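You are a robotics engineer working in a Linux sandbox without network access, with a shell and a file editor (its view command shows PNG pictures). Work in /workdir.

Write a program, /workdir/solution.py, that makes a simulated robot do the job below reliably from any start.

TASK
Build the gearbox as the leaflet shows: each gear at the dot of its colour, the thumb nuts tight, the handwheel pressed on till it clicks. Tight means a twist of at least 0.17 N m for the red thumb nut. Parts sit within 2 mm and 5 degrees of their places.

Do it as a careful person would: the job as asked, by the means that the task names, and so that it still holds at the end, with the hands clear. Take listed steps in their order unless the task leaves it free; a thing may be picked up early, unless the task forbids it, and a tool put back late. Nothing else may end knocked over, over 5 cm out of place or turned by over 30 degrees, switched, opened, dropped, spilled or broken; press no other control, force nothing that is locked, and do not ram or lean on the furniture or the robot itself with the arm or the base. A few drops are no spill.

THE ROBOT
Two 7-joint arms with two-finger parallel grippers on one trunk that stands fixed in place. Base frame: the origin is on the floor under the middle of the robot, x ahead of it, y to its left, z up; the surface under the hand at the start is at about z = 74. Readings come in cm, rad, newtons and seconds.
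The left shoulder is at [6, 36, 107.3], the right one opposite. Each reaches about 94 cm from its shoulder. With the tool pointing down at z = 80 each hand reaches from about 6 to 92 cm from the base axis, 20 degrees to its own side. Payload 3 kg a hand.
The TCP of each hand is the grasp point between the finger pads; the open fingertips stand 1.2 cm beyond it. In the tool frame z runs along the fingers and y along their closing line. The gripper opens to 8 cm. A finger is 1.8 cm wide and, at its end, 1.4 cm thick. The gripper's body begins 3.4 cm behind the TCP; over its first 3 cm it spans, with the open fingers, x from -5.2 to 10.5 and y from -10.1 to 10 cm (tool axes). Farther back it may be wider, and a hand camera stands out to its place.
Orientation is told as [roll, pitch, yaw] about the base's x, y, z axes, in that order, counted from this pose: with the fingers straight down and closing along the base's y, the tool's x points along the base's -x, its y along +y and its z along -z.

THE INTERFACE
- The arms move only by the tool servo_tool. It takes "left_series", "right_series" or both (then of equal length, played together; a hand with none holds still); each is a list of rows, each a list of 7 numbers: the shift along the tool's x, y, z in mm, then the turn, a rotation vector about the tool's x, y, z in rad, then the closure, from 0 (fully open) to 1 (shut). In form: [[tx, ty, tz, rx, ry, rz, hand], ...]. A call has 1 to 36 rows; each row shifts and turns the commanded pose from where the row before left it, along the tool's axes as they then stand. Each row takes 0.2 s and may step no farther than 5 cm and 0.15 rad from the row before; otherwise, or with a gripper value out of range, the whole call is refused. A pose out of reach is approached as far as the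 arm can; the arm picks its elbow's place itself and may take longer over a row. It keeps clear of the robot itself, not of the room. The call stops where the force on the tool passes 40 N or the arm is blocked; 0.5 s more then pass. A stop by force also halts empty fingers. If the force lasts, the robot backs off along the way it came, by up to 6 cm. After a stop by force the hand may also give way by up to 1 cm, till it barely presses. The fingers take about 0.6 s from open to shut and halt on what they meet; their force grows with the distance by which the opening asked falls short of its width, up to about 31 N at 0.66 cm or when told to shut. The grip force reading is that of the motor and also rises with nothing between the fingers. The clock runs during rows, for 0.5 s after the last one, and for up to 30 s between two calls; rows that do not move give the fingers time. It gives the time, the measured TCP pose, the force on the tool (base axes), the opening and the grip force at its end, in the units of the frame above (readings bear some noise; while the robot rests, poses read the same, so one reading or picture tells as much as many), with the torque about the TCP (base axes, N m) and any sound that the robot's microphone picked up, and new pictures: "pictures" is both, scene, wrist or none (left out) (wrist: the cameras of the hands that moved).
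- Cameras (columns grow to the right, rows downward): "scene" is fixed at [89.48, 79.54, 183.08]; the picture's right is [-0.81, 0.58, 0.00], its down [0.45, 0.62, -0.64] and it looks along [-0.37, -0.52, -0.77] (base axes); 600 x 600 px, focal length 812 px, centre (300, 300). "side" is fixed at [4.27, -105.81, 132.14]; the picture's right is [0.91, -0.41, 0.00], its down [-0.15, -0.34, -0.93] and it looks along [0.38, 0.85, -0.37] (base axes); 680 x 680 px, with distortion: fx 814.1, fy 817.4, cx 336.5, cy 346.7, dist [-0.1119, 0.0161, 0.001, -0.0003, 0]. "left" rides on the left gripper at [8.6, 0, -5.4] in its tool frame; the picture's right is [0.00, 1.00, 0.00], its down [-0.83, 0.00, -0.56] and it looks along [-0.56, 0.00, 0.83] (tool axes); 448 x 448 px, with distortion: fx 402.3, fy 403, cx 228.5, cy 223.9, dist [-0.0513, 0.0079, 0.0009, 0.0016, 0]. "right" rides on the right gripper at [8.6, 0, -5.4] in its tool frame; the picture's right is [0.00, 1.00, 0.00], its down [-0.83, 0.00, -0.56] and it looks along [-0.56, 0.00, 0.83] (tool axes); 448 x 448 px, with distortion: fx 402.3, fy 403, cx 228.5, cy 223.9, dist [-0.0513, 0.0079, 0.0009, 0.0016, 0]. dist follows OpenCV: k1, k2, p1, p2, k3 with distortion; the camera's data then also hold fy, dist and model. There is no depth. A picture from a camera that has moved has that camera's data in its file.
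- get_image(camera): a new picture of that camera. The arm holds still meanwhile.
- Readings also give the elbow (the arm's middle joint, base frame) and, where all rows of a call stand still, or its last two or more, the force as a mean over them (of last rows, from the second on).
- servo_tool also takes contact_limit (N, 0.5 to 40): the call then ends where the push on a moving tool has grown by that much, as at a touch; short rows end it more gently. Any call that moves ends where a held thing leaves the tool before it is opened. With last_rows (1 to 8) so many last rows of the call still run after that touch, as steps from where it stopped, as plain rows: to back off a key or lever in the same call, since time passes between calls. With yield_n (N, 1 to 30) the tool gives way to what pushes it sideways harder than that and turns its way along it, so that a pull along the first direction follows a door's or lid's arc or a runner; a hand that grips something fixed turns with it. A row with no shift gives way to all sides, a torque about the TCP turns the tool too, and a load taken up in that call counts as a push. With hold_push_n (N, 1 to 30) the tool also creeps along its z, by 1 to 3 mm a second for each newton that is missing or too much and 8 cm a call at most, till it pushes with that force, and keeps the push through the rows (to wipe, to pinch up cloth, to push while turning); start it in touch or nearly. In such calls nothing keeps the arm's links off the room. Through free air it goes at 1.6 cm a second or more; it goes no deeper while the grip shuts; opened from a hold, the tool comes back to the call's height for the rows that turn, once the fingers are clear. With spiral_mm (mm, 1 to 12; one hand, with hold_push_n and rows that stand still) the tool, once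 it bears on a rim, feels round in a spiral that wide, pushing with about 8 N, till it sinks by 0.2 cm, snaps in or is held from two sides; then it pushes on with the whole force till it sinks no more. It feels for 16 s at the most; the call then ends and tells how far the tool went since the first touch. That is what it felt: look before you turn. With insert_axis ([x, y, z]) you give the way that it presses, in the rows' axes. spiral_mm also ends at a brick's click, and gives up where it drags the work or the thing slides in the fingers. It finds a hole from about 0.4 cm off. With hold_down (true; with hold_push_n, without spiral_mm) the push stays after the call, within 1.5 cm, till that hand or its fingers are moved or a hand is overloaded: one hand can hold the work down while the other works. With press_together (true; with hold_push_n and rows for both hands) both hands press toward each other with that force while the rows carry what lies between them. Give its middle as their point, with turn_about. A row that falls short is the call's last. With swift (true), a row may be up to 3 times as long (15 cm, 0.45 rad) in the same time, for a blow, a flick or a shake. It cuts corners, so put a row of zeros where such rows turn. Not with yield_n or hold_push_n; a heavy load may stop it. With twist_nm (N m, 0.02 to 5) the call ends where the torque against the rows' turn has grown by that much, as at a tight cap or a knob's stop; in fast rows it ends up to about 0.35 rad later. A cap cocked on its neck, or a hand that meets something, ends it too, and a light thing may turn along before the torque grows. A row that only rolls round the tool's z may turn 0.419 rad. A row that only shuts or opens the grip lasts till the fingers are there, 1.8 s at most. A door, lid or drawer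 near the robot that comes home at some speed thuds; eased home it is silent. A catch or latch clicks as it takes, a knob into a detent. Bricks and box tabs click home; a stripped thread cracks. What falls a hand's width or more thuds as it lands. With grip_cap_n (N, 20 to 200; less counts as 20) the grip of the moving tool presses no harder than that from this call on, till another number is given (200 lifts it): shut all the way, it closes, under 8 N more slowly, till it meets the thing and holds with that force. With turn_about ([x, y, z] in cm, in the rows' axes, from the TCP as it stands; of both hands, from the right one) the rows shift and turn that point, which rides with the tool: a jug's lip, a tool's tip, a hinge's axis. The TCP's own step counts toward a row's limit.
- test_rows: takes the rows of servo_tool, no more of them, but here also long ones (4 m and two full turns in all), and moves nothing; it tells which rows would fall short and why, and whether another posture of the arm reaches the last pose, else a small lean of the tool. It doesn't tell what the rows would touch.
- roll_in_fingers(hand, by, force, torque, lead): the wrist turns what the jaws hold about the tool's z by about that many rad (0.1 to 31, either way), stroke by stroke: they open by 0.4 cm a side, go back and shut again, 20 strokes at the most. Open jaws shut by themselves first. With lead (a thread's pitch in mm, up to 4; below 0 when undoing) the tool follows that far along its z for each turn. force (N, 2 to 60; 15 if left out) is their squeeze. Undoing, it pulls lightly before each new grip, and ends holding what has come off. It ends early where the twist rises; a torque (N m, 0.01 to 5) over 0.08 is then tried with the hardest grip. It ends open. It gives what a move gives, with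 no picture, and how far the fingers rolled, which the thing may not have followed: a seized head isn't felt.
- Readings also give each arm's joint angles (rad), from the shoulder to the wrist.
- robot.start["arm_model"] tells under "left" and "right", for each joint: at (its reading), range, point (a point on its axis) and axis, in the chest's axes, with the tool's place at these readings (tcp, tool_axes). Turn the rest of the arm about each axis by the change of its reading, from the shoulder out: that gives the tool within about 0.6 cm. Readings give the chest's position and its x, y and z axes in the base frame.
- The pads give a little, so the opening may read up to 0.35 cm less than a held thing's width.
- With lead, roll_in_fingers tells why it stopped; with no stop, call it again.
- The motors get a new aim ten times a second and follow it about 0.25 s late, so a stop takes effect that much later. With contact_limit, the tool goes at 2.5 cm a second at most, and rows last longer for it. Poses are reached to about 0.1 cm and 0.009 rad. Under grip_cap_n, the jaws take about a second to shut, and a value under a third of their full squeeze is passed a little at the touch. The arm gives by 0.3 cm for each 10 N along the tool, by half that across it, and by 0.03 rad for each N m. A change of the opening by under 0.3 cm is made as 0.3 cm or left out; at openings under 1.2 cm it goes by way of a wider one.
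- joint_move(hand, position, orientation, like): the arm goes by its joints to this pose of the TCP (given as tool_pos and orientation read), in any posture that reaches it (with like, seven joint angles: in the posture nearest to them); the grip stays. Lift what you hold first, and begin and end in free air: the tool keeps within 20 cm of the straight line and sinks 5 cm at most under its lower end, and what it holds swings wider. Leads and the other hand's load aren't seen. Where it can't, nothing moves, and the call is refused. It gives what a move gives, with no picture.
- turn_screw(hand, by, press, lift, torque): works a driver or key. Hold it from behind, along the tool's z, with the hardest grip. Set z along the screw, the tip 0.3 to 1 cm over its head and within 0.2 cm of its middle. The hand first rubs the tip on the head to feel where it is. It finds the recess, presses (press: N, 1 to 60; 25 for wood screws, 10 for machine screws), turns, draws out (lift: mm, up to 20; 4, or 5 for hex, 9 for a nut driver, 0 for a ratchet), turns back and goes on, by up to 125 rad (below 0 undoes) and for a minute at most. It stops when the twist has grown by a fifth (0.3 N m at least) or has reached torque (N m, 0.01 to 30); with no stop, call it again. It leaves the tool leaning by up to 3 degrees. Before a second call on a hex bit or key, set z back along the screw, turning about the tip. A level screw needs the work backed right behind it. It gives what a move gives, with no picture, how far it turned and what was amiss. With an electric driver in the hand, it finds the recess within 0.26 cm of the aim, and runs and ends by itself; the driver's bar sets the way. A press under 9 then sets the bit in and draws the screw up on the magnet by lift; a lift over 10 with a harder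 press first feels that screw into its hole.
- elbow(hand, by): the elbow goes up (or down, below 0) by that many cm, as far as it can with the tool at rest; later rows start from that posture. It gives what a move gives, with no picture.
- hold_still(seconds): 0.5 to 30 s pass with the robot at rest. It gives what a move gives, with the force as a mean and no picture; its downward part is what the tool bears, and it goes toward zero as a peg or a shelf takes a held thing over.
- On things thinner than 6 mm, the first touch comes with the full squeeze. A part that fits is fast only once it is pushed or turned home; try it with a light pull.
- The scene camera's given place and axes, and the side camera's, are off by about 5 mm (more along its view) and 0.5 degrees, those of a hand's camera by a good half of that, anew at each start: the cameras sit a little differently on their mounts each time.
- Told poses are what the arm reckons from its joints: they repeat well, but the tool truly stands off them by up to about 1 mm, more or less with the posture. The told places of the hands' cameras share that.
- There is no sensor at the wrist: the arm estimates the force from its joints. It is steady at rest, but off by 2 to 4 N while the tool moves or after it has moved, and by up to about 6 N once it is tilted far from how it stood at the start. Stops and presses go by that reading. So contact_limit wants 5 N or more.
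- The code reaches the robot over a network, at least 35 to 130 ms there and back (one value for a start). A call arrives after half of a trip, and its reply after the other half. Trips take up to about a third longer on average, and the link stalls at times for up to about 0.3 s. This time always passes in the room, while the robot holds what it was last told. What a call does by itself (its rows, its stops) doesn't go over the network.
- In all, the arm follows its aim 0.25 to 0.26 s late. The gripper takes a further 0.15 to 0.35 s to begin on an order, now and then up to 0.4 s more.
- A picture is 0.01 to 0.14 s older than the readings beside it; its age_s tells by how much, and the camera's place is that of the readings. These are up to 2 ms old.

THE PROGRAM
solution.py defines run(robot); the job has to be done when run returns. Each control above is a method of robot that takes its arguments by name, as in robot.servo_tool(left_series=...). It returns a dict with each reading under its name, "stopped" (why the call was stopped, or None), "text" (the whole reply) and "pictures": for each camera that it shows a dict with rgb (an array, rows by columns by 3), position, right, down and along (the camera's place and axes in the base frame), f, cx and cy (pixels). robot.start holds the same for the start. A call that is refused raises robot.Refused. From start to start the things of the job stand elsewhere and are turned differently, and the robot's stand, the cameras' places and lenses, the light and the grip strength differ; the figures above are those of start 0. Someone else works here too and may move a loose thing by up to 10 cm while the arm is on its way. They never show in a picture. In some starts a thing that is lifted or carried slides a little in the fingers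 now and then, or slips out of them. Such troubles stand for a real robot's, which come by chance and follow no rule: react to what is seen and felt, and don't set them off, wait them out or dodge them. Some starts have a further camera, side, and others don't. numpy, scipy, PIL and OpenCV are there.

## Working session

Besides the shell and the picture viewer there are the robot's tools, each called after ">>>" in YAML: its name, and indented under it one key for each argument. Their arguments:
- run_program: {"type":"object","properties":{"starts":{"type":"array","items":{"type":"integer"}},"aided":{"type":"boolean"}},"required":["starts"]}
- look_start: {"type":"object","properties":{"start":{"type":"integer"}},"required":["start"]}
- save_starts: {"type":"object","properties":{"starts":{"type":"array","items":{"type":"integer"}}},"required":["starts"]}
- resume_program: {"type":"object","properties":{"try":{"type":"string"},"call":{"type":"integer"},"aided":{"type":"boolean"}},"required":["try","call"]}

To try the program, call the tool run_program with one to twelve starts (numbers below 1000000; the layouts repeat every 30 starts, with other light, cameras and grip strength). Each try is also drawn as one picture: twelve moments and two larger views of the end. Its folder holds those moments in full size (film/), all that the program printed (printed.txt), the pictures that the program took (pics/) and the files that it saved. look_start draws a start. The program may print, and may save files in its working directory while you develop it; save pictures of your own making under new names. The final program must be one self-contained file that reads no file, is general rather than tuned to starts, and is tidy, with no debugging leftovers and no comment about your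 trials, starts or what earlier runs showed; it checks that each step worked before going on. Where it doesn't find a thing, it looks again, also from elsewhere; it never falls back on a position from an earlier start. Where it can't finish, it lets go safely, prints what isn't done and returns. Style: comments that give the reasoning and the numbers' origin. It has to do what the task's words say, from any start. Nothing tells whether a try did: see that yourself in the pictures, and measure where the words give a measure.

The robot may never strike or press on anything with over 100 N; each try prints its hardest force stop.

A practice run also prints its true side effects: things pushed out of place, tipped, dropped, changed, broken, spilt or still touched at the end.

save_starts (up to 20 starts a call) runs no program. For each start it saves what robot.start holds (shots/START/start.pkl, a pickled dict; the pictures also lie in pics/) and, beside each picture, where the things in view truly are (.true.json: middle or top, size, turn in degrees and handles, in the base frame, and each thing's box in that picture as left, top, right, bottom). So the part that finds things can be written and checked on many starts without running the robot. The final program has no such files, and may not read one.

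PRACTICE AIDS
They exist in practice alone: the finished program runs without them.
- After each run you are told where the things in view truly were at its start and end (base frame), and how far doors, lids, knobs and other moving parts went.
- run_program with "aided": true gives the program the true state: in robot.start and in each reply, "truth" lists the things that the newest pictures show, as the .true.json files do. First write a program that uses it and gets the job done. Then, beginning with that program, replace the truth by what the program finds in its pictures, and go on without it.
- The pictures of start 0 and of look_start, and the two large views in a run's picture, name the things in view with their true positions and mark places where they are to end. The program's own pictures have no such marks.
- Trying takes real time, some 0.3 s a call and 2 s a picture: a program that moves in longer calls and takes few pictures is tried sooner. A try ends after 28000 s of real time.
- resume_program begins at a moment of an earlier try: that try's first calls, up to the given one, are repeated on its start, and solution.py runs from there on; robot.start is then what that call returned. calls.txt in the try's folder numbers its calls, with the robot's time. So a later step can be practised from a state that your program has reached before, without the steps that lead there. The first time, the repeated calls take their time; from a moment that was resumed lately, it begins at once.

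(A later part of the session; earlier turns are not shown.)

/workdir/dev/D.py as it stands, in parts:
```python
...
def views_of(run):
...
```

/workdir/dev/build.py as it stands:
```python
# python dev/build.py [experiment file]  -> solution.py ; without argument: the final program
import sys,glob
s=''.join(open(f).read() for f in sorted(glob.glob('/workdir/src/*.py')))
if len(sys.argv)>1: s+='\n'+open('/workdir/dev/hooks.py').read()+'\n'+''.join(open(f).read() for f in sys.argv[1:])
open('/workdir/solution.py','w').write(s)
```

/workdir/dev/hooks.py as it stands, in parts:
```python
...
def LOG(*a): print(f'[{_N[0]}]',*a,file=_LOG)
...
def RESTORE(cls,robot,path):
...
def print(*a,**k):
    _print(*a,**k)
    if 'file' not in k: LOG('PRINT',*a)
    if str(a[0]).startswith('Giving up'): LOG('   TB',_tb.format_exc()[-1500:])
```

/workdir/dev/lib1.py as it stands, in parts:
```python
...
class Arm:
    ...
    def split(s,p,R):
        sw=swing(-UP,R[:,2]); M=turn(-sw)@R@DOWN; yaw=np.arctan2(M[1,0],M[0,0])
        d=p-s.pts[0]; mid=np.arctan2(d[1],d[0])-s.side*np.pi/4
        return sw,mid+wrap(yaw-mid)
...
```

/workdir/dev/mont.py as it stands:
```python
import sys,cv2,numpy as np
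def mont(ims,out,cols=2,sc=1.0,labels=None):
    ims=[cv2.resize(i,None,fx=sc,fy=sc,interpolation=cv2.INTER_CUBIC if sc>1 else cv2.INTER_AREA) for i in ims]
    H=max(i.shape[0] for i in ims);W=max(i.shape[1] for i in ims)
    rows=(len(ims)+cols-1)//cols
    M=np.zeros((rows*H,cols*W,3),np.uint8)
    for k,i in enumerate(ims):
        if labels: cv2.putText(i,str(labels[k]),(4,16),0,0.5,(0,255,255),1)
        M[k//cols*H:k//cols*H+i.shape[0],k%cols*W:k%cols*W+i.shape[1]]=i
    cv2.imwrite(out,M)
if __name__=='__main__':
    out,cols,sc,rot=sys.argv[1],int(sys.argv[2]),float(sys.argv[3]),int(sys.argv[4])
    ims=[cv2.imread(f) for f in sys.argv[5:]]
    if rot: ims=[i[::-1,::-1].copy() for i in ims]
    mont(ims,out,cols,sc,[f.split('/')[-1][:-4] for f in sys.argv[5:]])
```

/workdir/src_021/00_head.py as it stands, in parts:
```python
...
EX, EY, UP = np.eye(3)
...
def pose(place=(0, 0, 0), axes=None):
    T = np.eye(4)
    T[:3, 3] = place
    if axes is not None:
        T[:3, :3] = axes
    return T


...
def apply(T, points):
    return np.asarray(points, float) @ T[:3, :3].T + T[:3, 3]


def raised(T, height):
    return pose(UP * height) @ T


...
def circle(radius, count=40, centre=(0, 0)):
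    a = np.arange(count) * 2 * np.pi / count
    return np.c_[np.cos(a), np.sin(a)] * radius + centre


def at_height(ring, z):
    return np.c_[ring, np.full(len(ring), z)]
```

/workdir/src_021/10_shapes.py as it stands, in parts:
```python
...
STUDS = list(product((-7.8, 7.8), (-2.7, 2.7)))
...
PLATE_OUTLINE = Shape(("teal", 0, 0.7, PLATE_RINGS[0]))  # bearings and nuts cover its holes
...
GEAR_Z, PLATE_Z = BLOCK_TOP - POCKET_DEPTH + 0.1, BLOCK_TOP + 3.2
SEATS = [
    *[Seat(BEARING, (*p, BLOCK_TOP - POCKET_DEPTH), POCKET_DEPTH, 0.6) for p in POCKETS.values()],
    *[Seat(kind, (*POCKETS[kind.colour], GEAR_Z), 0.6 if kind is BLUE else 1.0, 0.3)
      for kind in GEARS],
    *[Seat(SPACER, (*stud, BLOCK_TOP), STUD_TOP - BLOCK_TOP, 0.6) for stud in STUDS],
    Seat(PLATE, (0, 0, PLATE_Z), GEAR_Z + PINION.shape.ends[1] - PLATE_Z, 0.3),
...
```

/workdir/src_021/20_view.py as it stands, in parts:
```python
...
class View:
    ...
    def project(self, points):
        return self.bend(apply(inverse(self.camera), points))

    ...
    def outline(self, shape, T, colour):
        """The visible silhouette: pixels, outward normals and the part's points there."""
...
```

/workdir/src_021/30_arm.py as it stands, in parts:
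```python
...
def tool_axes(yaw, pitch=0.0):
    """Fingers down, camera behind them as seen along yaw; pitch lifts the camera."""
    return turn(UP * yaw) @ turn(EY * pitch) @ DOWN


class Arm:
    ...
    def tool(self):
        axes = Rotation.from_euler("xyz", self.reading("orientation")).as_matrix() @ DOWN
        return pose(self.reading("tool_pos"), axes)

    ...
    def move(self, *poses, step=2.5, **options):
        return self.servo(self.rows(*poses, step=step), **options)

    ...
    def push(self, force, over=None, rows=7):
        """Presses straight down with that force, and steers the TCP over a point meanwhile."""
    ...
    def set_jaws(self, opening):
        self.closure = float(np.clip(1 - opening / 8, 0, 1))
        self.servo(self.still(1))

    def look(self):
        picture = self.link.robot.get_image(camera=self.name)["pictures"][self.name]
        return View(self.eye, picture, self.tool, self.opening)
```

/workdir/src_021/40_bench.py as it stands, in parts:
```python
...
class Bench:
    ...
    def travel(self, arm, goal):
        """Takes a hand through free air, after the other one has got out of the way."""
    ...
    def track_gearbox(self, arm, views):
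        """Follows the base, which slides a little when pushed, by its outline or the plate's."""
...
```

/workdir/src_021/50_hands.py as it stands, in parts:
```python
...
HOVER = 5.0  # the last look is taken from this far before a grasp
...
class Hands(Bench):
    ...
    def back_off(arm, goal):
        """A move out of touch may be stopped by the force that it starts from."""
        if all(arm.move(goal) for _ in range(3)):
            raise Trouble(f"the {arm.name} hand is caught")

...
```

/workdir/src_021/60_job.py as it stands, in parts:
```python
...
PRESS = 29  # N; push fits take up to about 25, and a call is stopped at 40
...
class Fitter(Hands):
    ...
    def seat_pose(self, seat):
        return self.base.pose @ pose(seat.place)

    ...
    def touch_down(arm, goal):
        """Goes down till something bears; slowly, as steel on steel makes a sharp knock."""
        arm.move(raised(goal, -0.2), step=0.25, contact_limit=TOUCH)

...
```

>>> resume_program:
  try: "021_start19"
  call: 126

```text
start 19: the program ran to its end; ended at 747 s after 429 calls; force stops 26, the hardest at 65 N; side effects: none; picture: runs/022_start19/film.png
truly, at the start (base frame, cm): gearbox base middle [53.2, 11.3, 77.3], turned -91.0 degrees; orange pinion middle [63.3, 13.3, 76.9], turned -8.0 degrees; yellow double gear middle [69.8, 39.4, 76.4], turned -36.0 degrees; blue output gear middle [60.9, 30.5, 76.3], turned -99.0 degrees; ball bearing middle [45.7, 42.9, 76.4], turned -93.0 degrees; ball bearing middle [45.4, 37.5, 76.4], turned -93.0 degrees; ball bearing middle [45.1, 32.1, 76.4], turned -93.0 degrees; ball bearing middle [40.4, 43.2, 76.4], turned -93.0 degrees; ball bearing middle [40.0, 37.9, 76.4], turned -93.0 degrees;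 ball bearing middle [39.7, 32.5, 76.4], turned -93.0 degrees; white spacer middle [40.5, -14.9, 75.6], turned 108.0 degrees; white spacer middle [68.2, 13.2, 75.6], turned -177.0 degrees; white spacer middle [67.0, -7.5, 75.6], turned 49.0 degrees; white spacer middle [51.6, -5.7, 75.6], turned -140.0 degrees; teal top plate middle [40.3, 4.7, 75.5], turned -98.0 degrees; red thumb nut middle [43.3, -10.6, 74.7], turned 41.0 degrees
truly, at the end (base frame, cm): gearbox base middle [53.2, 11.3, 77.3], turned -91.0 degrees; orange pinion middle [63.3, 13.3, 76.9], turned -8.0 degrees; yellow double gear middle [69.8, 39.4, 76.4], turned -36.0 degrees; blue output gear middle [60.9, 30.5, 76.3], turned -99.0 degrees; ball bearing middle [45.8, 43.0, 76.4], turned -94.0 degrees; ball bearing middle [66.0, 2.0, 74.3], turned -122.0 degrees; ball bearing middle [45.1, 32.2, 76.4], turned -94.0 degrees; ball bearing middle [53.1, 7.4, 75.8], turned -153.0 degrees; ball bearing middle [40.0, 37.9, 76.4], turned -94.0 degrees; ball bearing middle [39.7, 32.5, 76.4], turned -94.0 degrees; white spacer middle [40.5, -14.9, 75.6], turned 108.0 degrees; white spacer middle [68.2, 13.2, 75.6], turned -177.0 degrees; white spacer middle [67.0, -7.5, 75.6], turned 49.0 degrees; white spacer middle [51.6, -5.7, 75.6], turned -140.0 degrees; teal top plate middle [40.3, 4.7, 75.5], turned -98.0 degrees; red thumb nut middle [43.3, -10.6, 74.7], turned 41.0 degrees
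A 54 - 48 - 47 - 51
B 58 40 40 41 65 40 53
E - - - 44 - - -
G - 65 - 42 - 40 -
Anocomp 40 - 56 45 40 - -
Gnocomp - - - - - - -
Ashut - - 45 - - - 45
Gshut - - - 40 - - -
```

```bash
cd /workdir && grep AFTERSTILL runs/022_start19/log.txt | head -3; grep "RES " runs/022_start19/log.txt | cut -c1-120 | sed -n '9,24p'; grep -B3 -A1 AFTERSTILL runs/022_start19/log.txt | head -6 | cut -c1-210;  grep "passed its limit" runs/022_start19/log.txt | awk '{print $2,$4,$5}' | sort | uniq -c
```

```text
[146] AFTERSTILL [-5.4  1.5 30. ] [53.1   7.37 77.43]
[207] AFTERSTILL [-5.8  3.5 28.7] [53.13  7.44 77.44]
[268] AFTERSTILL [-3.7  2.4 27. ] [53.22  7.36 77.42]
[193] RES A [ 0.017 -0.007 -0.025] None None [ 0.137 -0.037 -0.005]
[200] RES B [ 0.087  0.023 -0.015] None 40 [ 0.107  0.013 -0.005]
[208] RES E [ 0.007  0.033 -0.005] None None [-0.183  0.173  1.105]
[215] RES G [ 0.037  0.013 -0.005] None 65 [0.047 0.033 0.015]
[224] RES Anocomp [ 0.035  0.042 -0.015] None None [ 0.065  0.022 -0.015]
[231] RES Gnocomp [ 0.085 -0.008 -0.025] None None [0.035 0.002 3.635]
[238] RES Ashut [ 0.065 -0.028 -0.005] None None [ 0.155 -0.088 -0.025]
[245] RES Gshut [ 0.035  0.022 -0.035] None None [-0.115  0.152  3.455]
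[254] RES A [-0.017 -0.008 -0.025] None 48 [ 0.043 -0.008 -0.015]
[261] RES B [ 0.063  0.012 -0.045] None 40 [ 0.043 -0.008 -0.035]
[269] RES E [ 0.083 -0.058 -0.025] None None [-0.137  0.072  1.125]
[276] RES G [0.063 0.002 0.005] None None [-0.147  0.132  3.475]
[285] RES Anocomp [-0.082 -0.019 -0.015] None 56 [-0.032 -0.039 -0.015]
[292] RES Gnocomp [ 0.038  0.031 -0.015] None None [ 0.038 -0.019  3.545]
[299] RES Ashut [ 0.028 -0.059 -0.015] None 45 [ 0.108 -0.089 -0.005]
[306] RES Gshut [ 0.038 -0.039 -0.035] None None [-0.162  0.131  3.545]
[144]     servo l 4 {'contact_limit': 8} t 223.5 p [53.1, 7.37, 77.44] [0.0, 0.005, -1.297] F [-0.9, -1.1, 0.0] T [0.04, -0.12, -0.05] w 1.24 0.1 stopped in row 4 (left hand): the force on the tool changed by a
[145]     servo l 9 {'hold_push_n': 29, 'insert_axis': [-0.004999979166692708, -0.0, 0.9999875000260416]} t 226.0 p [53.1, 7.37, 77.43] [0.003, -0.002, -1.297] F [-5.5, 1.6, 30.0] T [0.07, 0.12, -0.06] w 1.24 0
[146]     servo l 4  t 227.4 p [53.1, 7.37, 77.43] [0.002, -0.002, -1.297] F [-5.4, 1.5, 30.0] T [0.07, 0.13, -0.07] w 1.24 0.1 
[146] AFTERSTILL [-5.4  1.5 30. ] [53.1   7.37 77.43]
[147]     servo l 1  t 228.3 p [52.84, 7.56, 78.42] [0.0, 0.005, -1.297] F [-0.9, -0.5, 0.7] T [0.05, -0.17, -0.12] w 1.24 0.1 
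--
      5 servo 1 t
     19 servo 3 t
      1 servo 4 {'contact_limit':
```

```bash
cd /workdir && for s in 0 1 4 7 11 14 17 19 22 21 2 8; do echo -n "$s: "; dev/lg 021_start$s "PICKED|SETDOWN|SHOVED|FILLED" | awk '/PICKED/{l=$0; sub(/.*PICKED /,"",l); sub(/ \[.*/,"",l)} /SETDOWN/{printf "%s %s -> lean %s; ", $1, l, $NF} /SHOVED/{printf "shove; "} END{print ""}'; done; dev/lg 021_start14 "INSPECT|PICKED|STOCK|PRINT|SETDOWN" | grep -B3 -A4 "jaws shut"
```

```text
0: shove; [477] left bearing pitch 12 -> lean 0; 
1: [450] right bearing pitch 0 -> lean 0; shove; [760] left thumb nut pitch 134 -> lean 105; [815] right handwheel pitch 2 -> lean 0; 
4: 
7: [155] left bearing pitch 6 -> lean 0; [622] right thumb nut pitch 66 -> lean 22; 
11: [92] left thumb nut pitch 20 -> lean 0; [175] left bearing pitch 6 -> lean 0; [192] left bearing pitch 6 -> lean 0; 
14: [90] left thumb nut pitch 30 -> lean 8; [174] left bearing pitch 6 -> lean 0; [195] left bearing pitch 6 -> lean 0; [214] left bearing pitch 6 -> lean 0; 
17: [93] right thumb nut pitch 66 -> lean 45; 
19: [92] left bearing pitch 6 -> lean 0; 
22: [143] left bearing pitch 6 -> lean 0; [161] right bearing pitch 6 -> lean 0; [248] left bearing pitch 6 -> lean 0; 
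21: [151] left bearing pitch 6 -> lean 0; [614] left bearing pitch 12 -> lean 0; [667] left bearing pitch 20 -> lean 0; [718] left bearing pitch 20 -> lean 0; 
2: [92] left thumb nut pitch 142 -> lean 120; [109] left thumb nut pitch 142 -> lean 125; [130] left thumb nut pitch 134 -> lean 105; [149] left thumb nut pitch 56 -> lean 30; [691] right thumb nut pitch 6 -> lean 0; [751] right handwheel pitch 0 -> lean 0; 
8: 
[207] PICKED left bearing pitch 6 [ 0.   -0.    0.97] 2.08
[214] SETDOWN left [39.95 -8.53 81.3 ] lean 0
[219] INSPECT right bearing [40.04 -7.97 74.38] lean 0
[227] PRINT Trying again: the jaws shut to 0.0 cm, which is not the bearing.
[265] STOCK [('bearing', 4), ('blue gear', 1), ('yellow gear', 1), ('orange pinion', 1), ('spacer', 4), ('top plate', 1), ('thumb nut', 4), ('handwheel', 1)] [0. 0. 0.]
[269] INSPECT right bearing [ 43.26 -12.93  74.35] lean 0
[277] PICKED right bearing pitch 0 [-0.   -0.    0.97] 2.05
[304] INSPECT left blue gear [70.39 32.15 76.27] lean 22
```

```bash
cd /workdir && n=$(grep "can't rise" runs/021_start2/log.txt | head -1 | sed -E 's/^\[([0-9]+)\].*/\1/'); dev/calls 021_start2 $((n-4)) $((n+1)) 230; n=$(grep "PRINT.*shut on nothing" runs/021_start1/log.txt | head -1 | sed -E 's/^\[([0-9]+)\].*/\1/'); dev/calls 021_start1 $((n-10)) $((n-3)) 170; dev/lg 021_start1 "INSPECT|STOCK|PRINT" | grep -A2 "shut on nothing"
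cat > dev/x8.py <<'E'
def run(robot):
    b=RESTORE(Fitter,robot,'/workdir/runs/021_start19/state_0.pkl'); arm=b.arms[0]
    top=b.seat_pose(SEATS[0])[:3,3]+UP*0.7
    res={}
    def EASE():
        arm.push(3,rows=5); return b.link.readings['stopped'] or arm.move(raised(arm.tool,4.8),step=4.9)
    def G(): return arm.move(raised(arm.tool,4.8),step=4.9)
    def S(): return arm.move(raised(arm.tool,7),step=8,swift=True)
    variants=dict(EASE=(EASE,1.2,True),EASEnocomp=(EASE,1.2,False),Gnocomp=(G,1.2,False),S=(S,1.2,True),Snocomp=(S,1.2,False),EASEshut=(EASE,0,True))
    give=Arm.give
    for rep in range(14):
        for name,(f,gap,comp) in variants.items():
            Arm.give=give if comp else (lambda s,F:np.zeros(3))
            goal=pose(top+UP*1.2,tool_axes(-1.6+0.15*rep))
            if name in('EASE','EASEshut'): arm.set_jaws(gap); b.travel(arm,raised(goal,HOVER))
            arm.move(raised(goal,0.6)); b.touch_down(arm,goal)
            arm.push(PRESS,rows=9); p=arm.tool[:3,3]-goal[:3,3]; s0=b.link.readings['stopped']
            s=f(); m=s and s.split('limit at ')[-1][:2]
            res.setdefault(name,[]).append((m or '-')+('!' if s0 else '')); LOG('RES',name,p,s0,m,arm.tool[:3,3]-goal[:3,3])
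            if s: b.back_off(arm,raised(goal,HOVER))
        arm.set_jaws(4); b.track_gearbox(arm,[b.look(arm)]); top=b.seat_pose(SEATS[0])[:3,3]+UP*0.7
    for k,v in res.items(): print(k,*v)
E
python dev/build.py dev/x8.py
```

```text
[737] servo r 1 t 1886.3 p [32.21, -27.43, 75.5] [0.002, -0.248, 0.667] F [1.2, 1.2, 0.2] w 3.9 32.7 
[738] servo r 11 {'cl': 9} t 1889.3 p [32.16, -27.43, 80.51] [0.002, -0.248, 0.667] F [-0.3, 0.1, -1.0] w 3.9 32.9 
[739] look right pick<g
[739] REGARD [0.17 0.01 0.65] by [ 0.16 0.01 -0.03] [-0.2 13.7 1. ] like 0.77
[739] PICKED right handwheel pitch 0 [-0. -0. 0.75] 3.9
[740] servo r 9 t 1894.0 p [32.13, -27.42, 96.46] [-0.003, -0.249, 0.667] F [2.0, -0.7, -2.1] w 3.9 32.8 right hand out of reach, approached as far as the arm can: row 8 (row 8: joint 5, 6 at its end (1 is at the shoulder); short 
[741] servo r 3 t 1895.2 p [32.12, -27.42, 96.48] [-0.003, -0.249, 0.667] F [1.9, -0.7, -2.2] w 3.9 33.1 
[741] PRINT Trying again: the right hand was stopped on its way: it can't rise.
[742] servo r 1 t 1896.4 p [32.12, -27.42, 96.48] [-0.003, -0.249, 0.667] F [1.9, -0.8, -2.1] w 3.9 32.6 
[614] servo r 1 t 1074.2 p [45.22, 2.89, 87.36] [0.002, 0.005, 2.794] F [-0.7, -0.1, 1.2] w 2.2 38.0 
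[615] look right sight_seat<lower
[615] REGARD [0. 0.04 0.64] by [ 0. 0. -0.01] [-0. -0. 0.3] like 0.92
[615] TRACK [0.02 0.17 0. ] 0.1
[616] servo r 2 {'cl': 10} t 1077.1 p [45.17, 3.02, 82.55] [0.0, 0.0, 2.796] F [0.6, -0.1, -0.3] w 2.2 38.0 
[617] servo r 1 t 1078.0 p [45.32, 3.04, 82.52] [0.001, -0.004, 2.796] F [0.4, -0.4, 0.0] w 2.2 37.9 
[618] servo r 1 t 1078.8 p [45.23, 3.07, 82.53] [-0.007, 0.007, 2.796] F [1.0, -0.2, -0.2] w 2.2 37.7 
[619] servo r 6 {'cl': 8} t 1080.1 p [45.16, 2.94, 81.98] [0.003, 0.007, 2.789] F [-0.9, 1.8, -3.1] w 2.2 38.7 STOP4 the force on the tool passed its limit at 40 N (the r
[619] SINK thumb nut True [-0.08 -0.1 0.6 ]
[620] roll_ r 0 {'by': 15, 'force': 15, 'lead': 1.0, 'torque': 0.25} t 1103.1 p [45.24, 2.79, 81.9] [-0.008, -0.004, 1.567] F [-0.3, -0.4, 0.3] w 0.0 22.4 fingers rolled:
[621] servo r 1 t 1104.4 p [45.24, 2.79, 81.9] [-0.008, -0.004, 1.567] F [-0.2, -0.4, 0.2] w 3.5 0.0 
[624] PRINT Trying again: turning a nut: the grip shut on nothing.
[662] STOCK [('bearing', 0), ('blue gear', 0), ('yellow gear', 0), ('orange pinion', 0), ('spacer', 0), ('top plate', 0), ('thumb nut', 3), ('handwheel', 1)] [0. 0. 0.]
[666] INSPECT right thumb nut [ 43.41 -20.01  74.66] lean 0
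```

>>> resume_program:
  try: "021_start19"
  call: 126

```text
start 19: the program ran to its end; ended at 868 s after 465 calls; force stops 8, the hardest at 65 N; side effects: none; picture: runs/023_start19/film.png
truly, at the start (base frame, cm): gearbox base middle [53.2, 11.3, 77.3], turned -91.0 degrees; orange pinion middle [63.3, 13.3, 76.9], turned -8.0 degrees; yellow double gear middle [69.8, 39.4, 76.4], turned -36.0 degrees; blue output gear middle [60.9, 30.5, 76.3], turned -99.0 degrees; ball bearing middle [45.7, 42.9, 76.4], turned -93.0 degrees; ball bearing middle [45.4, 37.5, 76.4], turned -93.0 degrees; ball bearing middle [45.1, 32.1, 76.4], turned -93.0 degrees; ball bearing middle [40.4, 43.2, 76.4], turned -93.0 degrees; ball bearing middle [40.0, 37.9, 76.4], turned -93.0 degrees; ball bearing middle [39.7, 32.5, 76.4], turned -93.0 degrees; white spacer middle [40.5, -14.9, 75.6], turned 108.0 degrees; white spacer middle [68.2, 13.2, 75.6], turned -177.0 degrees; white spacer middle [67.0, -7.5, 75.6], turned 49.0 degrees; white spacer middle [51.6, -5.7, 75.6], turned -140.0 degrees; teal top plate middle [40.3, 4.7, 75.5], turned -98.0 degrees; red thumb nut middle [43.3, -10.6, 74.7], turned 41.0 degrees
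truly, at the end (base frame, cm): gearbox base middle [53.2, 11.3, 77.3], turned -91.0 degrees; orange pinion middle [63.3, 13.3, 76.9], turned -8.0 degrees; yellow double gear middle [69.8, 39.4, 76.4], turned -36.0 degrees; blue output gear middle [60.9, 30.5, 76.3], turned -99.0 degrees; ball bearing middle [45.8, 43.0, 76.4], turned -94.0 degrees; ball bearing middle [66.0, 2.0, 74.3], turned -122.0 degrees; ball bearing middle [45.1, 32.2, 76.4], turned -94.0 degrees; ball bearing middle [53.1, 7.4, 75.8], turned -153.0 degrees; ball bearing middle [40.0, 37.9, 76.4], turned -94.0 degrees; ball bearing middle [39.7, 32.5, 76.4], turned -94.0 degrees; white spacer middle [40.5, -14.9, 75.6], turned 108.0 degrees; white spacer middle [68.2, 13.2, 75.6], turned -177.0 degrees; white spacer middle [67.0, -7.5, 75.6], turned 49.0 degrees; white spacer middle [51.6, -5.7, 75.6], turned -140.0 degrees; teal top plate middle [40.3, 4.7, 75.5], turned -98.0 degrees; red thumb nut middle [43.3, -10.6, 74.7], turned 41.0 degrees
EASE - - - - - - 40 - - - 40 - - -
EASEnocomp - - - - - - - - - - - - 40 40
Gnocomp - - - - 61 - - - - - - - 65 -
S - - - - - - - - - - - - - -
Snocomp - - - - - - - - - - - - - -
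EASEshut - - - - - - - - - - - - - -
```

```bash
cd /workdir && cat > dev/t_stud.py <<'E'
exec(open('dev/D.py').read())
ims=[]
for run,n in (('021_start1',615),('020_start6',545),('020_start10',531)):
    V=views_of(run); v=[w for w in V if w.n==n][0]; nxt=[w for w in V if w.n>n][0]
    im=cv2.resize(v.rgb[:,:,::-1],None,fx=2,fy=2,interpolation=cv2.INTER_CUBIC)
    B=nxt.base
    for p in v.outline(PLATE_OUTLINE,raised(B,PLATE_Z),'teal')[0]: cv2.circle(im,tuple(np.round(p*2+0.5).astype(int)),1,(255,0,255),-1)
    for s in STUDS:
        for z in (PLATE_Z+0.7,6.35):
            for p in v.project(apply(B,at_height(circle(0.3,16,s),z))): cv2.circle(im,tuple(np.round(p*2+0.5).astype(int)),1,(0,255,255),-1)
    ims.append(im[:700,:]); 
cv2.imwrite('v/a.png',cv2.resize(np.hstack(ims),None,fx=0.66,fy=0.66,interpolation=cv2.INTER_AREA))
E
python dev/t_stud.py
```

```text
(no output)
```

View /workdir/v/a.png

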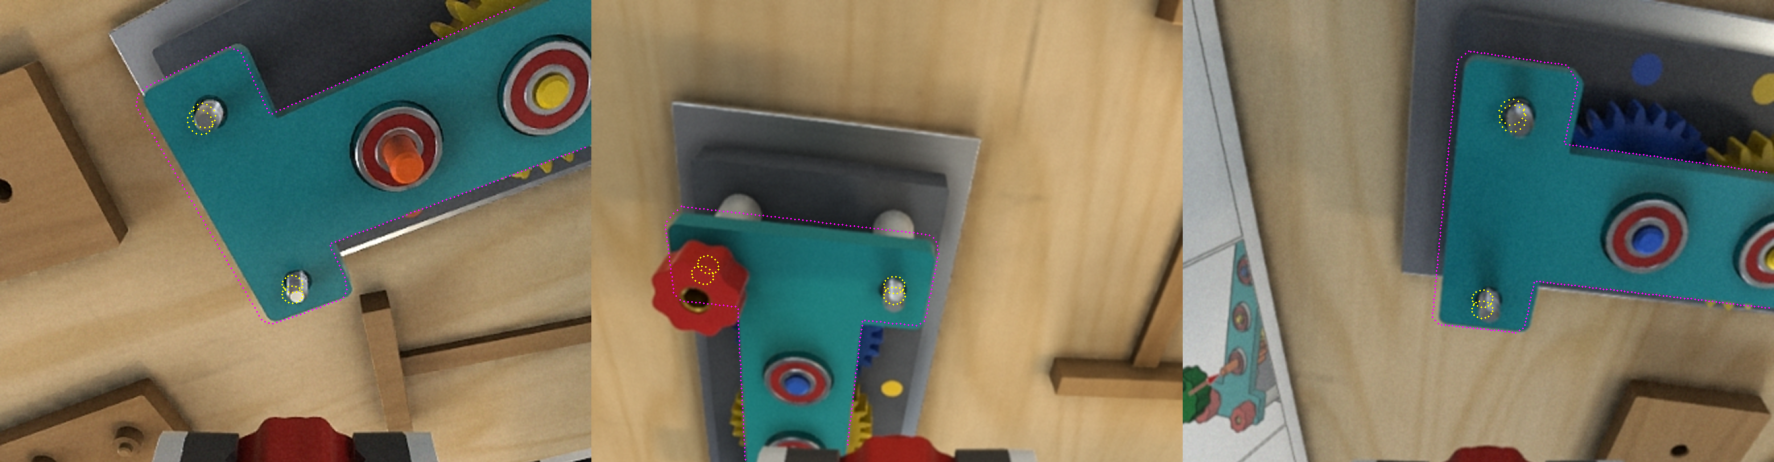

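```bash
cd /workdir; ls; wc -l src/*.py; cat dev/build.py; cat dev/sub.py
```

```text
__pycache__
dev
pics
runs
shots
solution.py
src
src_018
src_020
src_021
start0
v
   93 src/00_head.py
  199 src/10_shapes.py
  292 src/20_view.py
  198 src/25_find.py
  182 src/30_arm.py
  252 src/40_bench.py
  329 src/50_hands.py
  392 src/60_job.py
 1937 total
# python dev/build.py [experiment file]  -> solution.py ; without argument: the final program
import sys,glob
s=''.join(open(f).read() for f in sorted(glob.glob('/workdir/src/*.py')))
if len(sys.argv)>1: s+='\n'+open('/workdir/dev/hooks.py').read()+'\n'+''.join(open(f).read() for f in sys.argv[1:])
open('/workdir/solution.py','w').write(s)
def sub(path, old, new, count=1):
    path='/workdir/src/'+path; s=open(path).read(); assert s.count(old)>=1, (path, old[:60])
    open(path,'w').write(s.replace(old,new) if count==0 else s.replace(old,new,count))
def between(path, first, last, new):
    path='/workdir/src/'+path; s=open(path).read(); a=s.index(first); b=s.index(last,a+1) if last else len(s)
    open(path,'w').write(s[:a]+new+s[b:])
```

```bash
cd /workdir; cat src/50_hands.py
```

```text
# ---------------------------------------------------------------- taking and carrying

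JAW_ROOM = 1.0  # the jaws open this much wider than the part
HOVER = 5.0  # the last look is taken from this far before a grasp
TOUCH = 8  # N; the force reading wanders by up to 5 N in free air
PITCHES = (0, 6, 12, 20, 30, 40, 46, 56, 66, 80, 95, 110, 122, 134, 142, 152, 165, 180)
DETOUR = 15  # cost of a grasp after which the part must be set down and taken anew
STROKE = np.pi / 2  # a nut is turned by two lobes at a time


def tilt_of(tool):
    """Angle between the fingers and straight down."""
    return np.pi - lean_of(tool)


def squared(kind, grasp):
    """Shutting pads centre a part between them and turn its axis square to their line."""
    axis, held = grasp[:3, 2], UP * kind.hold
    shift = -EY * apply(grasp, held)[1]
    return nudged(grasp, np.r_[shift, swing(axis, unit(axis * [1, 0, 1]))], held)


class Hands(Bench):
    """Chooses grasps, picks parts up and sets them down."""

    def strain(self, arm, tool, opening, cloud):
        """The cost of working at a tool pose: little room, or the camera turned far round."""
        fingers, body = clearance(tool, opening, cloud)
        if fingers < 0.04 or body < 0.35:
            return np.inf
        round_about = wrap(heading(-tool[:3, 0]) - arm.bearing_to(tool[:3, 3]) + arm.side * 0.4)
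        return 6 * (0.7 - min(fingers, 0.7)) + (2 - min(body, 2)) + 0.3 * abs(round_about)

    @staticmethod
    def reaches(arm, tool, rise=HOVER):
        return all(arm.solve(T) is not None for T in (tool, raised(tool, rise)))

    def placing(self, arm, grasp, seat):
        """The best turn about a seat's axis for fitting a held part: (cost, tool, rise).

        rise is how far over the seat the part is let go. Only a spacer may be let go
        early, as its stud guides it the rest of the way.
        """
        kind, foot = seat.kind, apply(self.base.pose, seat.place)
        spins = (0, np.pi) if kind is PLATE else rad(np.arange(0, 360, 15))
        tools = [self.base.pose @ upright(seat.place, spin) @ inverse(grasp) for spin in spins]
        if tilt_of(tools[0]) > rad(kind.slant):
            return np.inf, None, 0
        cloud = self.cloud(foot)
        cloud = cloud[norm((cloud - foot)[:, :2], axis=1) > 0.7]  # less what it goes on
        swept = round(STROKE / spins[1]) + 1 if kind is NUT else 1
        for rise in (0, 1.5, 3) if kind is SPACER else (0,):
            costs = [self.strain(arm, raised(T, rise + 0.3), kind.width + JAW_ROOM, cloud)
                     for T in tools]
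            costs = np.max([np.roll(costs, back) for back in range(swept)], 0)
            for index in np.argsort(costs)[:np.isfinite(costs).sum()]:
                if all(self.reaches(arm, tools[index - back], self.hover(seat))
                       for back in range(swept)):
                    return costs[index] + rise, tools[index], rise
        return np.inf, None, 0

    @staticmethod
    def hover(seat):
        """From this far over a seat, the camera sees both the held part and the gearbox."""
        return max(6.0, seat.entry + 3)

    @staticmethod
    def grips(thing, axes, shift):
        """Tool poses with these axes round a part, each with its price; full grips first.

        Near the bench or a rack the pads may have to take the part less deep, or by a
        corner, or with the jaws 5 degrees nearer to level than the part lies.
        """
        kind, centre = thing.kind, apply(thing.pose, [shift, 0, thing.kind.hold])
        levelled = axes @ turn(EX * np.clip(axes[2, 1], -rad(5), rad(5)))
        low = -np.sign(axes[2, 0])  # the side of the pads that is nearer to the bench
        corners = (0.45 * low, 0.65 * low) if abs(axes[2, 0]) > 0.15 else (0, 0.45, -0.45)
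        for price, turned, aside, less in [(0, axes, 0, 0), (0.5, axes, 0, 0.15)] + [
                (1 + 5 * less + abs(aside), levelled, aside, less)
                for aside in corners for less in (0, 0.2, 0.42)]:
            yield price, pose(centre, turned) @ pose([-aside, 0, -min(kind.depth + less, 1.02)])

    def grasping(self, arm, thing, seat):
        """The best grasp of a part, as its pose in the tool's frame: (cost, grasp)."""
        kind, cloud, own = thing.kind, self.cloud(thing.middle), thing.cloud
        spins = (0, np.pi) if kind is PLATE else rad(np.arange(0, 360, 7.5))
        shifts = (0, 2, -2, 3.8, -3.8) if kind is PLATE else (0,)
        lobe = {NUT: np.pi / 4, WHEEL: np.pi / 5}.get(kind)
        opening, shut = kind.width + JAW_ROOM, [*finger_boxes(kind.width + 0.3)]
        best = (np.inf, None)
        if norm((thing.middle - arm.pivots[0])[:2]) > 92:
            return best
        for pitch in sorted({sign * p for p in PITCHES for sign in (1, -1)}, key=abs):
            if abs(pitch) / 4 + (DETOUR if abs(pitch) > kind.slant else 0) > best[0]:
                break
            options = []
            for spin, shift in product(spins, shifts):
                axes = thing.pose[:3, :3] @ tool_axes(spin, rad(pitch))
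                if tilt_of(axes) > rad(52) or abs(axes[2, 1]) > 0.42:
                    continue
                if min(clearance(next(self.grips(thing, axes, shift))[1], opening, cloud)) < -0.7:
                    continue  # more than the other grips could make up for
                cost = abs(pitch) / 4 + abs(shift) / 3 + 3 * abs(axes[2, 1])
                if lobe:  # the pads should meet two lobes each, or the part turns
                    cost += abs(wrap(spin + np.pi / 2 - lobe / 2, lobe)) * 2
                for price, tool in self.grips(thing, axes, shift):
                    strain = self.strain(arm, tool, opening, cloud)
                    if strain < np.inf and gaps(shut, backed(tool, -0.2), own, 0).min() > 0:
                        options.append((cost + price + strain, tool))
                        break
            for cost, tool in sorted(options, key=lambda option: option[0]):
                if cost < best[0] and self.reaches(arm, tool) and all(
                        min(clearance(T, opening, cloud)) > 0.04
                        for T in (backed(tool, 1), backed(tool, 2.5), backed(tool, HOVER))
                        ) and arm.solve(backed(tool, HOVER)) is not None:
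                    grasp = inverse(tool) @ thing.pose
                    cost += min(self.placing(arm, squared(kind, grasp), seat)[0], DETOUR)
                    best = min(best, (cost, grasp), key=lambda option: option[0])
                    break
        return best

    def inspect(self, arm, thing):
        """Looks at a part from two sides and takes its pose from those pictures."""
        kind, expected = thing.kind, thing.middle
        way = arm.bearing_to(expected) - arm.side * rad(15)
        views = [self.view(arm, expected, way + rad(aside), rad(50),
                           17 + 1.1 * thing.shape.radius, thing) for aside in (-38, 38)]
        T, score = recognise(kind, expected, views)
        if score < LIKELY:  # it may have toppled
            others = [other for other in self.things if other.kind is kind and other is not thing]
            near = find_parts(kind, views, lambda point: norm(point - expected) < 4, others)
            if not near:
                raise Trouble(f"the {kind.name} is not where it was seen")
            T = near[0].pose
        thing.pose = T
        return views

    def settle(self, arm, goal, tolerance=0.05):
        """The joints stick a little, so what is left of a move is tried again."""
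        for _ in range(3):
            if norm(arm.tool[:2, 3] - goal[:2, 3]) < tolerance:
                break
            arm.move(goal)

    def grip(self, arm, thing, grasp):
        """Takes a last look from just before the part, moves round it and shuts the jaws."""
        kind = thing.kind
        arm.set_jaws(kind.width + JAW_ROOM + 1)
        self.travel(arm, backed(thing.pose @ inverse(grasp), HOVER))
        views = [self.look(arm)]
        thing.pose = fit(kind.shape, thing.pose, views, [0.1, 0.1, 0.02, 0, 0, 0.02], (4, 3, 2, 2))
        if likeness(kind, thing.pose, views) < LIKELY - 0.15:
            raise Trouble(f"the {kind.name} has moved")
        tool = thing.pose @ inverse(grasp)
        arm.set_jaws(kind.width + JAW_ROOM)
        arm.move(tool, contact_limit=TOUCH + 1)
        if norm(arm.tool[:3, 3] - tool[:3, 3]) > 0.3:
            arm.move(backed(tool, HOVER))
            raise Trouble(f"the hand met something on its way to the {kind.name}")
        arm.set_jaws(0)
        if not -0.4 < arm.opening - kind.width < 0.25:
            width = arm.opening
            self.let_go(arm, kind)
            raise Trouble(f"the jaws shut to {width} cm, which is not the {kind.name}")
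        arm.load, arm.grasp = thing, squared(kind, inverse(arm.tool) @ thing.pose)

    def lift(self, arm, height):
        """Raises the held part. One that sticks is let go, or the gearbox would come along."""
        kind, start = arm.load.kind, arm.tool
        stopped = arm.move(raised(start, height), step=0.5, contact_limit=TOUCH + 1)
        if stopped:
            if not arm.has_lost_load:
                arm.move(start, contact_limit=TOUCH)
            self.let_go(arm, kind)
            raise Trouble(f"lifting the {kind.name}: {stopped}")

    def pick(self, arm, thing, grasp):
        self.grip(arm, thing, grasp)
        self.lift(arm, HOVER)
        self.regard(arm, self.look(arm))

    def regard(self, arm, view):
        """Measures how the part sits in the fingers now, as it may have slid or tipped."""
        kind, held = arm.load.kind, view.tool @ arm.grasp
        if arm.has_lost_load:
            raise Trouble(f"the {kind.name} has slipped out of the fingers")
        views, options = [view.seen_from(held)], []
        steady, slid = [0.05, 0.05, 0.15, 0, 0, 0.1], [0.12, 0.12, 0.4, 0.08, 0.08, 0.2]
        for spread, slide in ((steady, 0), (slid, 0), (slid, 0.5), (slid, 1.0)):
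            T = fit(kind.shape, pose(-held[2, :3] * slide), views, spread, (10, 6, 4, 2, 2))
            T = polish(kind, T, views, np.multiply(spread, [0.3] * 5 + [1]))
            options.append((likeness(kind, T, views) - 0.07 * (spread is slid), T))
            if options[0][0] > 0.85:
                break
        score, T = max(options, key=lambda option: option[0])
        if score > LIKELY:  # a spacer can't be made out before the white leaflet
            arm.grasp = arm.grasp @ T

    def let_go(self, arm, kind):
        """Opens the jaws and draws the hand back along its fingers."""
        arm.set_jaws(kind.width + JAW_ROOM)
        if arm.load:
            arm.load.pose, arm.load = arm.tool @ arm.grasp, None
        self.back_off(arm, backed(arm.tool, HOVER + 1))

    @staticmethod
    def back_off(arm, goal):
        """A move out of touch may be stopped by the force that it starts from."""
        if all(arm.move(goal) for _ in range(3)):
            raise Trouble(f"the {arm.name} hand is caught")

    def stretch(self, points):
        """For each arm, how far points lie outside its best range: 40 to 70 cm off the shoulder."""
        return np.array([np.maximum(abs(norm((points - arm.pivots[0])[..., :2], axis=-1) - 55) - 15, 0)
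                         for arm in self.arms])

    def free_spots(self, radius, near):
        """Places on bare bench with room for a part and the fingers; the handiest first."""
        cells = 2 * int((radius + 2) / Plan.CELL) + 1
        bare = cv2.erode(cv2.blur(self.plan.share["bench"], (5, 5)), np.ones((cells, cells)))
        spots = self.plan.points[::8, ::8][bare[::8, ::8] > 0.6]
        room = cKDTree(self.cloud()[:, :2]).query(spots[:, :2])[0] - radius
        costs = self.stretch(spots).sum(0) + 2 * np.maximum(7 - room, 0) + norm(spots - near, axis=1) / 10
        chosen = []
        for spot in spots[np.argsort(costs)][room[np.argsort(costs)] > 2]:
            if all(norm(spot - other) > 3 for other in chosen) and len(chosen) < 16:
                chosen.append(spot)
        return chosen

    def resting(self, arm):
        """The tool's pose for putting the held part on the bench, as upright as can be."""
        kind, grasp = arm.load.kind, arm.grasp
        across = grasp[:3, :3].T @ EY  # the jaws' line, in the part's frame
        spots = self.free_spots(min(kind.shape.radius, 3), arm.tool[:3, 3])
        # A nut rights itself from 30 degrees, and stays on its edge from 70 to 115.
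        for lean in (0, 8, 15, 22, 30, 45, 60, 75, 90, 105, 112, 125, 140, 160, 180):
            for spot in spots:
                cloud, options = self.cloud(spot), []
                for sign, yaw in product((1, -1)[:1 + (lean > 0)], rad(np.arange(0, 360, 20))):
                    T = pose(axes=turn(UP * yaw) @ turn(across * sign * rad(lean)))
                    own = apply(T, kind.shape.cloud)
                    place = spot - np.r_[apply(T, kind.shape.middle)[:2], own[:, 2].min()]
                    tool = pose(place) @ T @ inverse(grasp)
                    if tilt_of(tool) < rad(52):
                        cost = self.strain(arm, raised(tool, 0.1), kind.width + JAW_ROOM, cloud)
                        options.append((cost, tool, own + place))
                others = cKDTree(np.r_[cloud[:, :2], [[0, 0]]])
                for cost, tool, own in sorted(options, key=lambda option: option[0]):
                    if (cost < np.inf and others.query(own[:, :2])[0].min() > 1
                            and self.plan.share["bench"][self.plan.cells(own)].mean() > 0.85
                            and self.reaches(arm, tool)):
                        return tool
        return arm.load.pose @ inverse(grasp)  # back where it was taken from

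    def set_down(self, arm):
        tool = self.resting(arm)
        self.travel(arm, raised(tool, 2.5))
        before = arm.grasp
        self.regard(arm, self.look(arm))
        sunk = (tool @ before)[2, 3] - (tool @ arm.grasp)[2, 3]
        arm.move(raised(tool, sunk - 0.15), step=0.25, contact_limit=TOUCH)
        self.let_go(arm, arm.load.kind)

    # ------------------------------------------------------------ getting a part into the open

    def slides(self, thing):
        """The ways that a part can slide along, those that end in most room first."""
        middle, own, cloud = thing.middle, thing.cloud, self.cloud(thing.middle, [thing])
        beside = cKDTree(cloud[cloud[:, 2] > own[:, 2].min() + 0.3, :2])
        need = min(beside.query(middle[:2])[0] - 0.1, thing.shape.radius + 0.3)
        if need < 0.3:
            return []  # it sits on a peg

        def room(step):  # for an upright hand, turned the best way
            return max(min(1.5, *clearance(pose(middle + step + UP, tool_axes(yaw)),
                                           thing.kind.width + JAW_ROOM, cloud))
                       for yaw in rad(np.arange(0, 360, 15)))

        steps = [turn(UP * way) @ EX * length
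                 for way, length in product(rad(np.arange(0, 360, 15)), (2.5, 4, 6, 9))]
        return sorted((step for step in steps
                       if beside.query(np.linspace(middle, middle + step, 19)[:, :2])[0].min() > need
                       and self.plan.share["bench"][self.plan.cells(own + step)].mean() > 0.7),
                      key=lambda step: (norm(step) + self.stretch(middle + step).min()) / 10
                      - room(step))

    def shoving(self, arm, thing, step):
        """A pose of the shut fingertips just behind a part, with room to go on by step."""
        way, own, cloud = unit(step), thing.cloud, self.cloud(thing.middle, [thing])
        shut, corners = [*finger_boxes(0)], [-0.9, -1.4, 0.7] + CORNERS * [1.8, 2.8, 0.5]
        # The nearer upright the hand and the squarer a fingertip's face to the push, the better.
        for tilt, skew, quarter, toward, height in product(
                (0, 12, 24, 36, 48), (0, 15, -15, 30, -30, 45), range(0, 360, 90),
                range(0, 360, 30), (0.2, 0.5)):
            if not tilt and toward:
                continue
            axes = (turn(turn(UP * rad(toward)) @ EX * rad(tilt))
                    @ tool_axes(heading(way) + rad(quarter + skew)))
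            tips = corners @ axes.T
            front = tips[tips @ way > np.max(tips @ way) - 0.5].mean(0)
            level = own[:, 2].min() + max(0.3, height * np.ptp(own[:, 2])) - tips[:, 2].min()
            tool = pose([*(thing.middle - front)[:2], level], axes)
            tool = pose(-way * (np.max((thing.middle - own) @ way) + 0.3)) @ tool
            if self.strain(arm, tool, 0, cloud) == np.inf:
                continue
            poses = [backed(tool, HOVER), backed(tool, 2), tool, pose(step / 2) @ tool,
                     pose(step) @ tool]
            if (all(gaps(shut, T, own).min() > 0.1 for T in poses[:3])
                    and all(self.strain(arm, T, 0, cloud) < np.inf for T in poses)
                    and all(arm.solve(T) is not None for T in poses[::2])):
                return tool
        return None

    def shove(self, thing):
        """Pushes a hemmed-in part toward where the hand has room to grasp it."""
        arms = [self.arms[n] for n in np.argsort(self.stretch(thing.middle))]
        for step, arm in product(self.slides(thing)[:12], arms):
            tool = self.shoving(arm, thing, step)
            if tool is not None:
                arm.set_jaws(0)
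                self.travel(arm, backed(tool, HOVER))
                if not arm.move(tool, contact_limit=TOUCH + 1):
                    arm.move(pose(step) @ tool, step=0.5, contact_limit=TOUCH + 1)
                    thing.pose = pose((arm.tool - tool)[:3, 3] * [0.9, 0.9, 0]) @ thing.pose
                self.back_off(arm, pose(-unit(step) * 0.3) @ backed(arm.tool, HOVER))
                arm.set_jaws(thing.kind.width + JAW_ROOM + 1)
                return
        raise Trouble(f"there is no room to grasp or to push the {thing.kind.name}")
```

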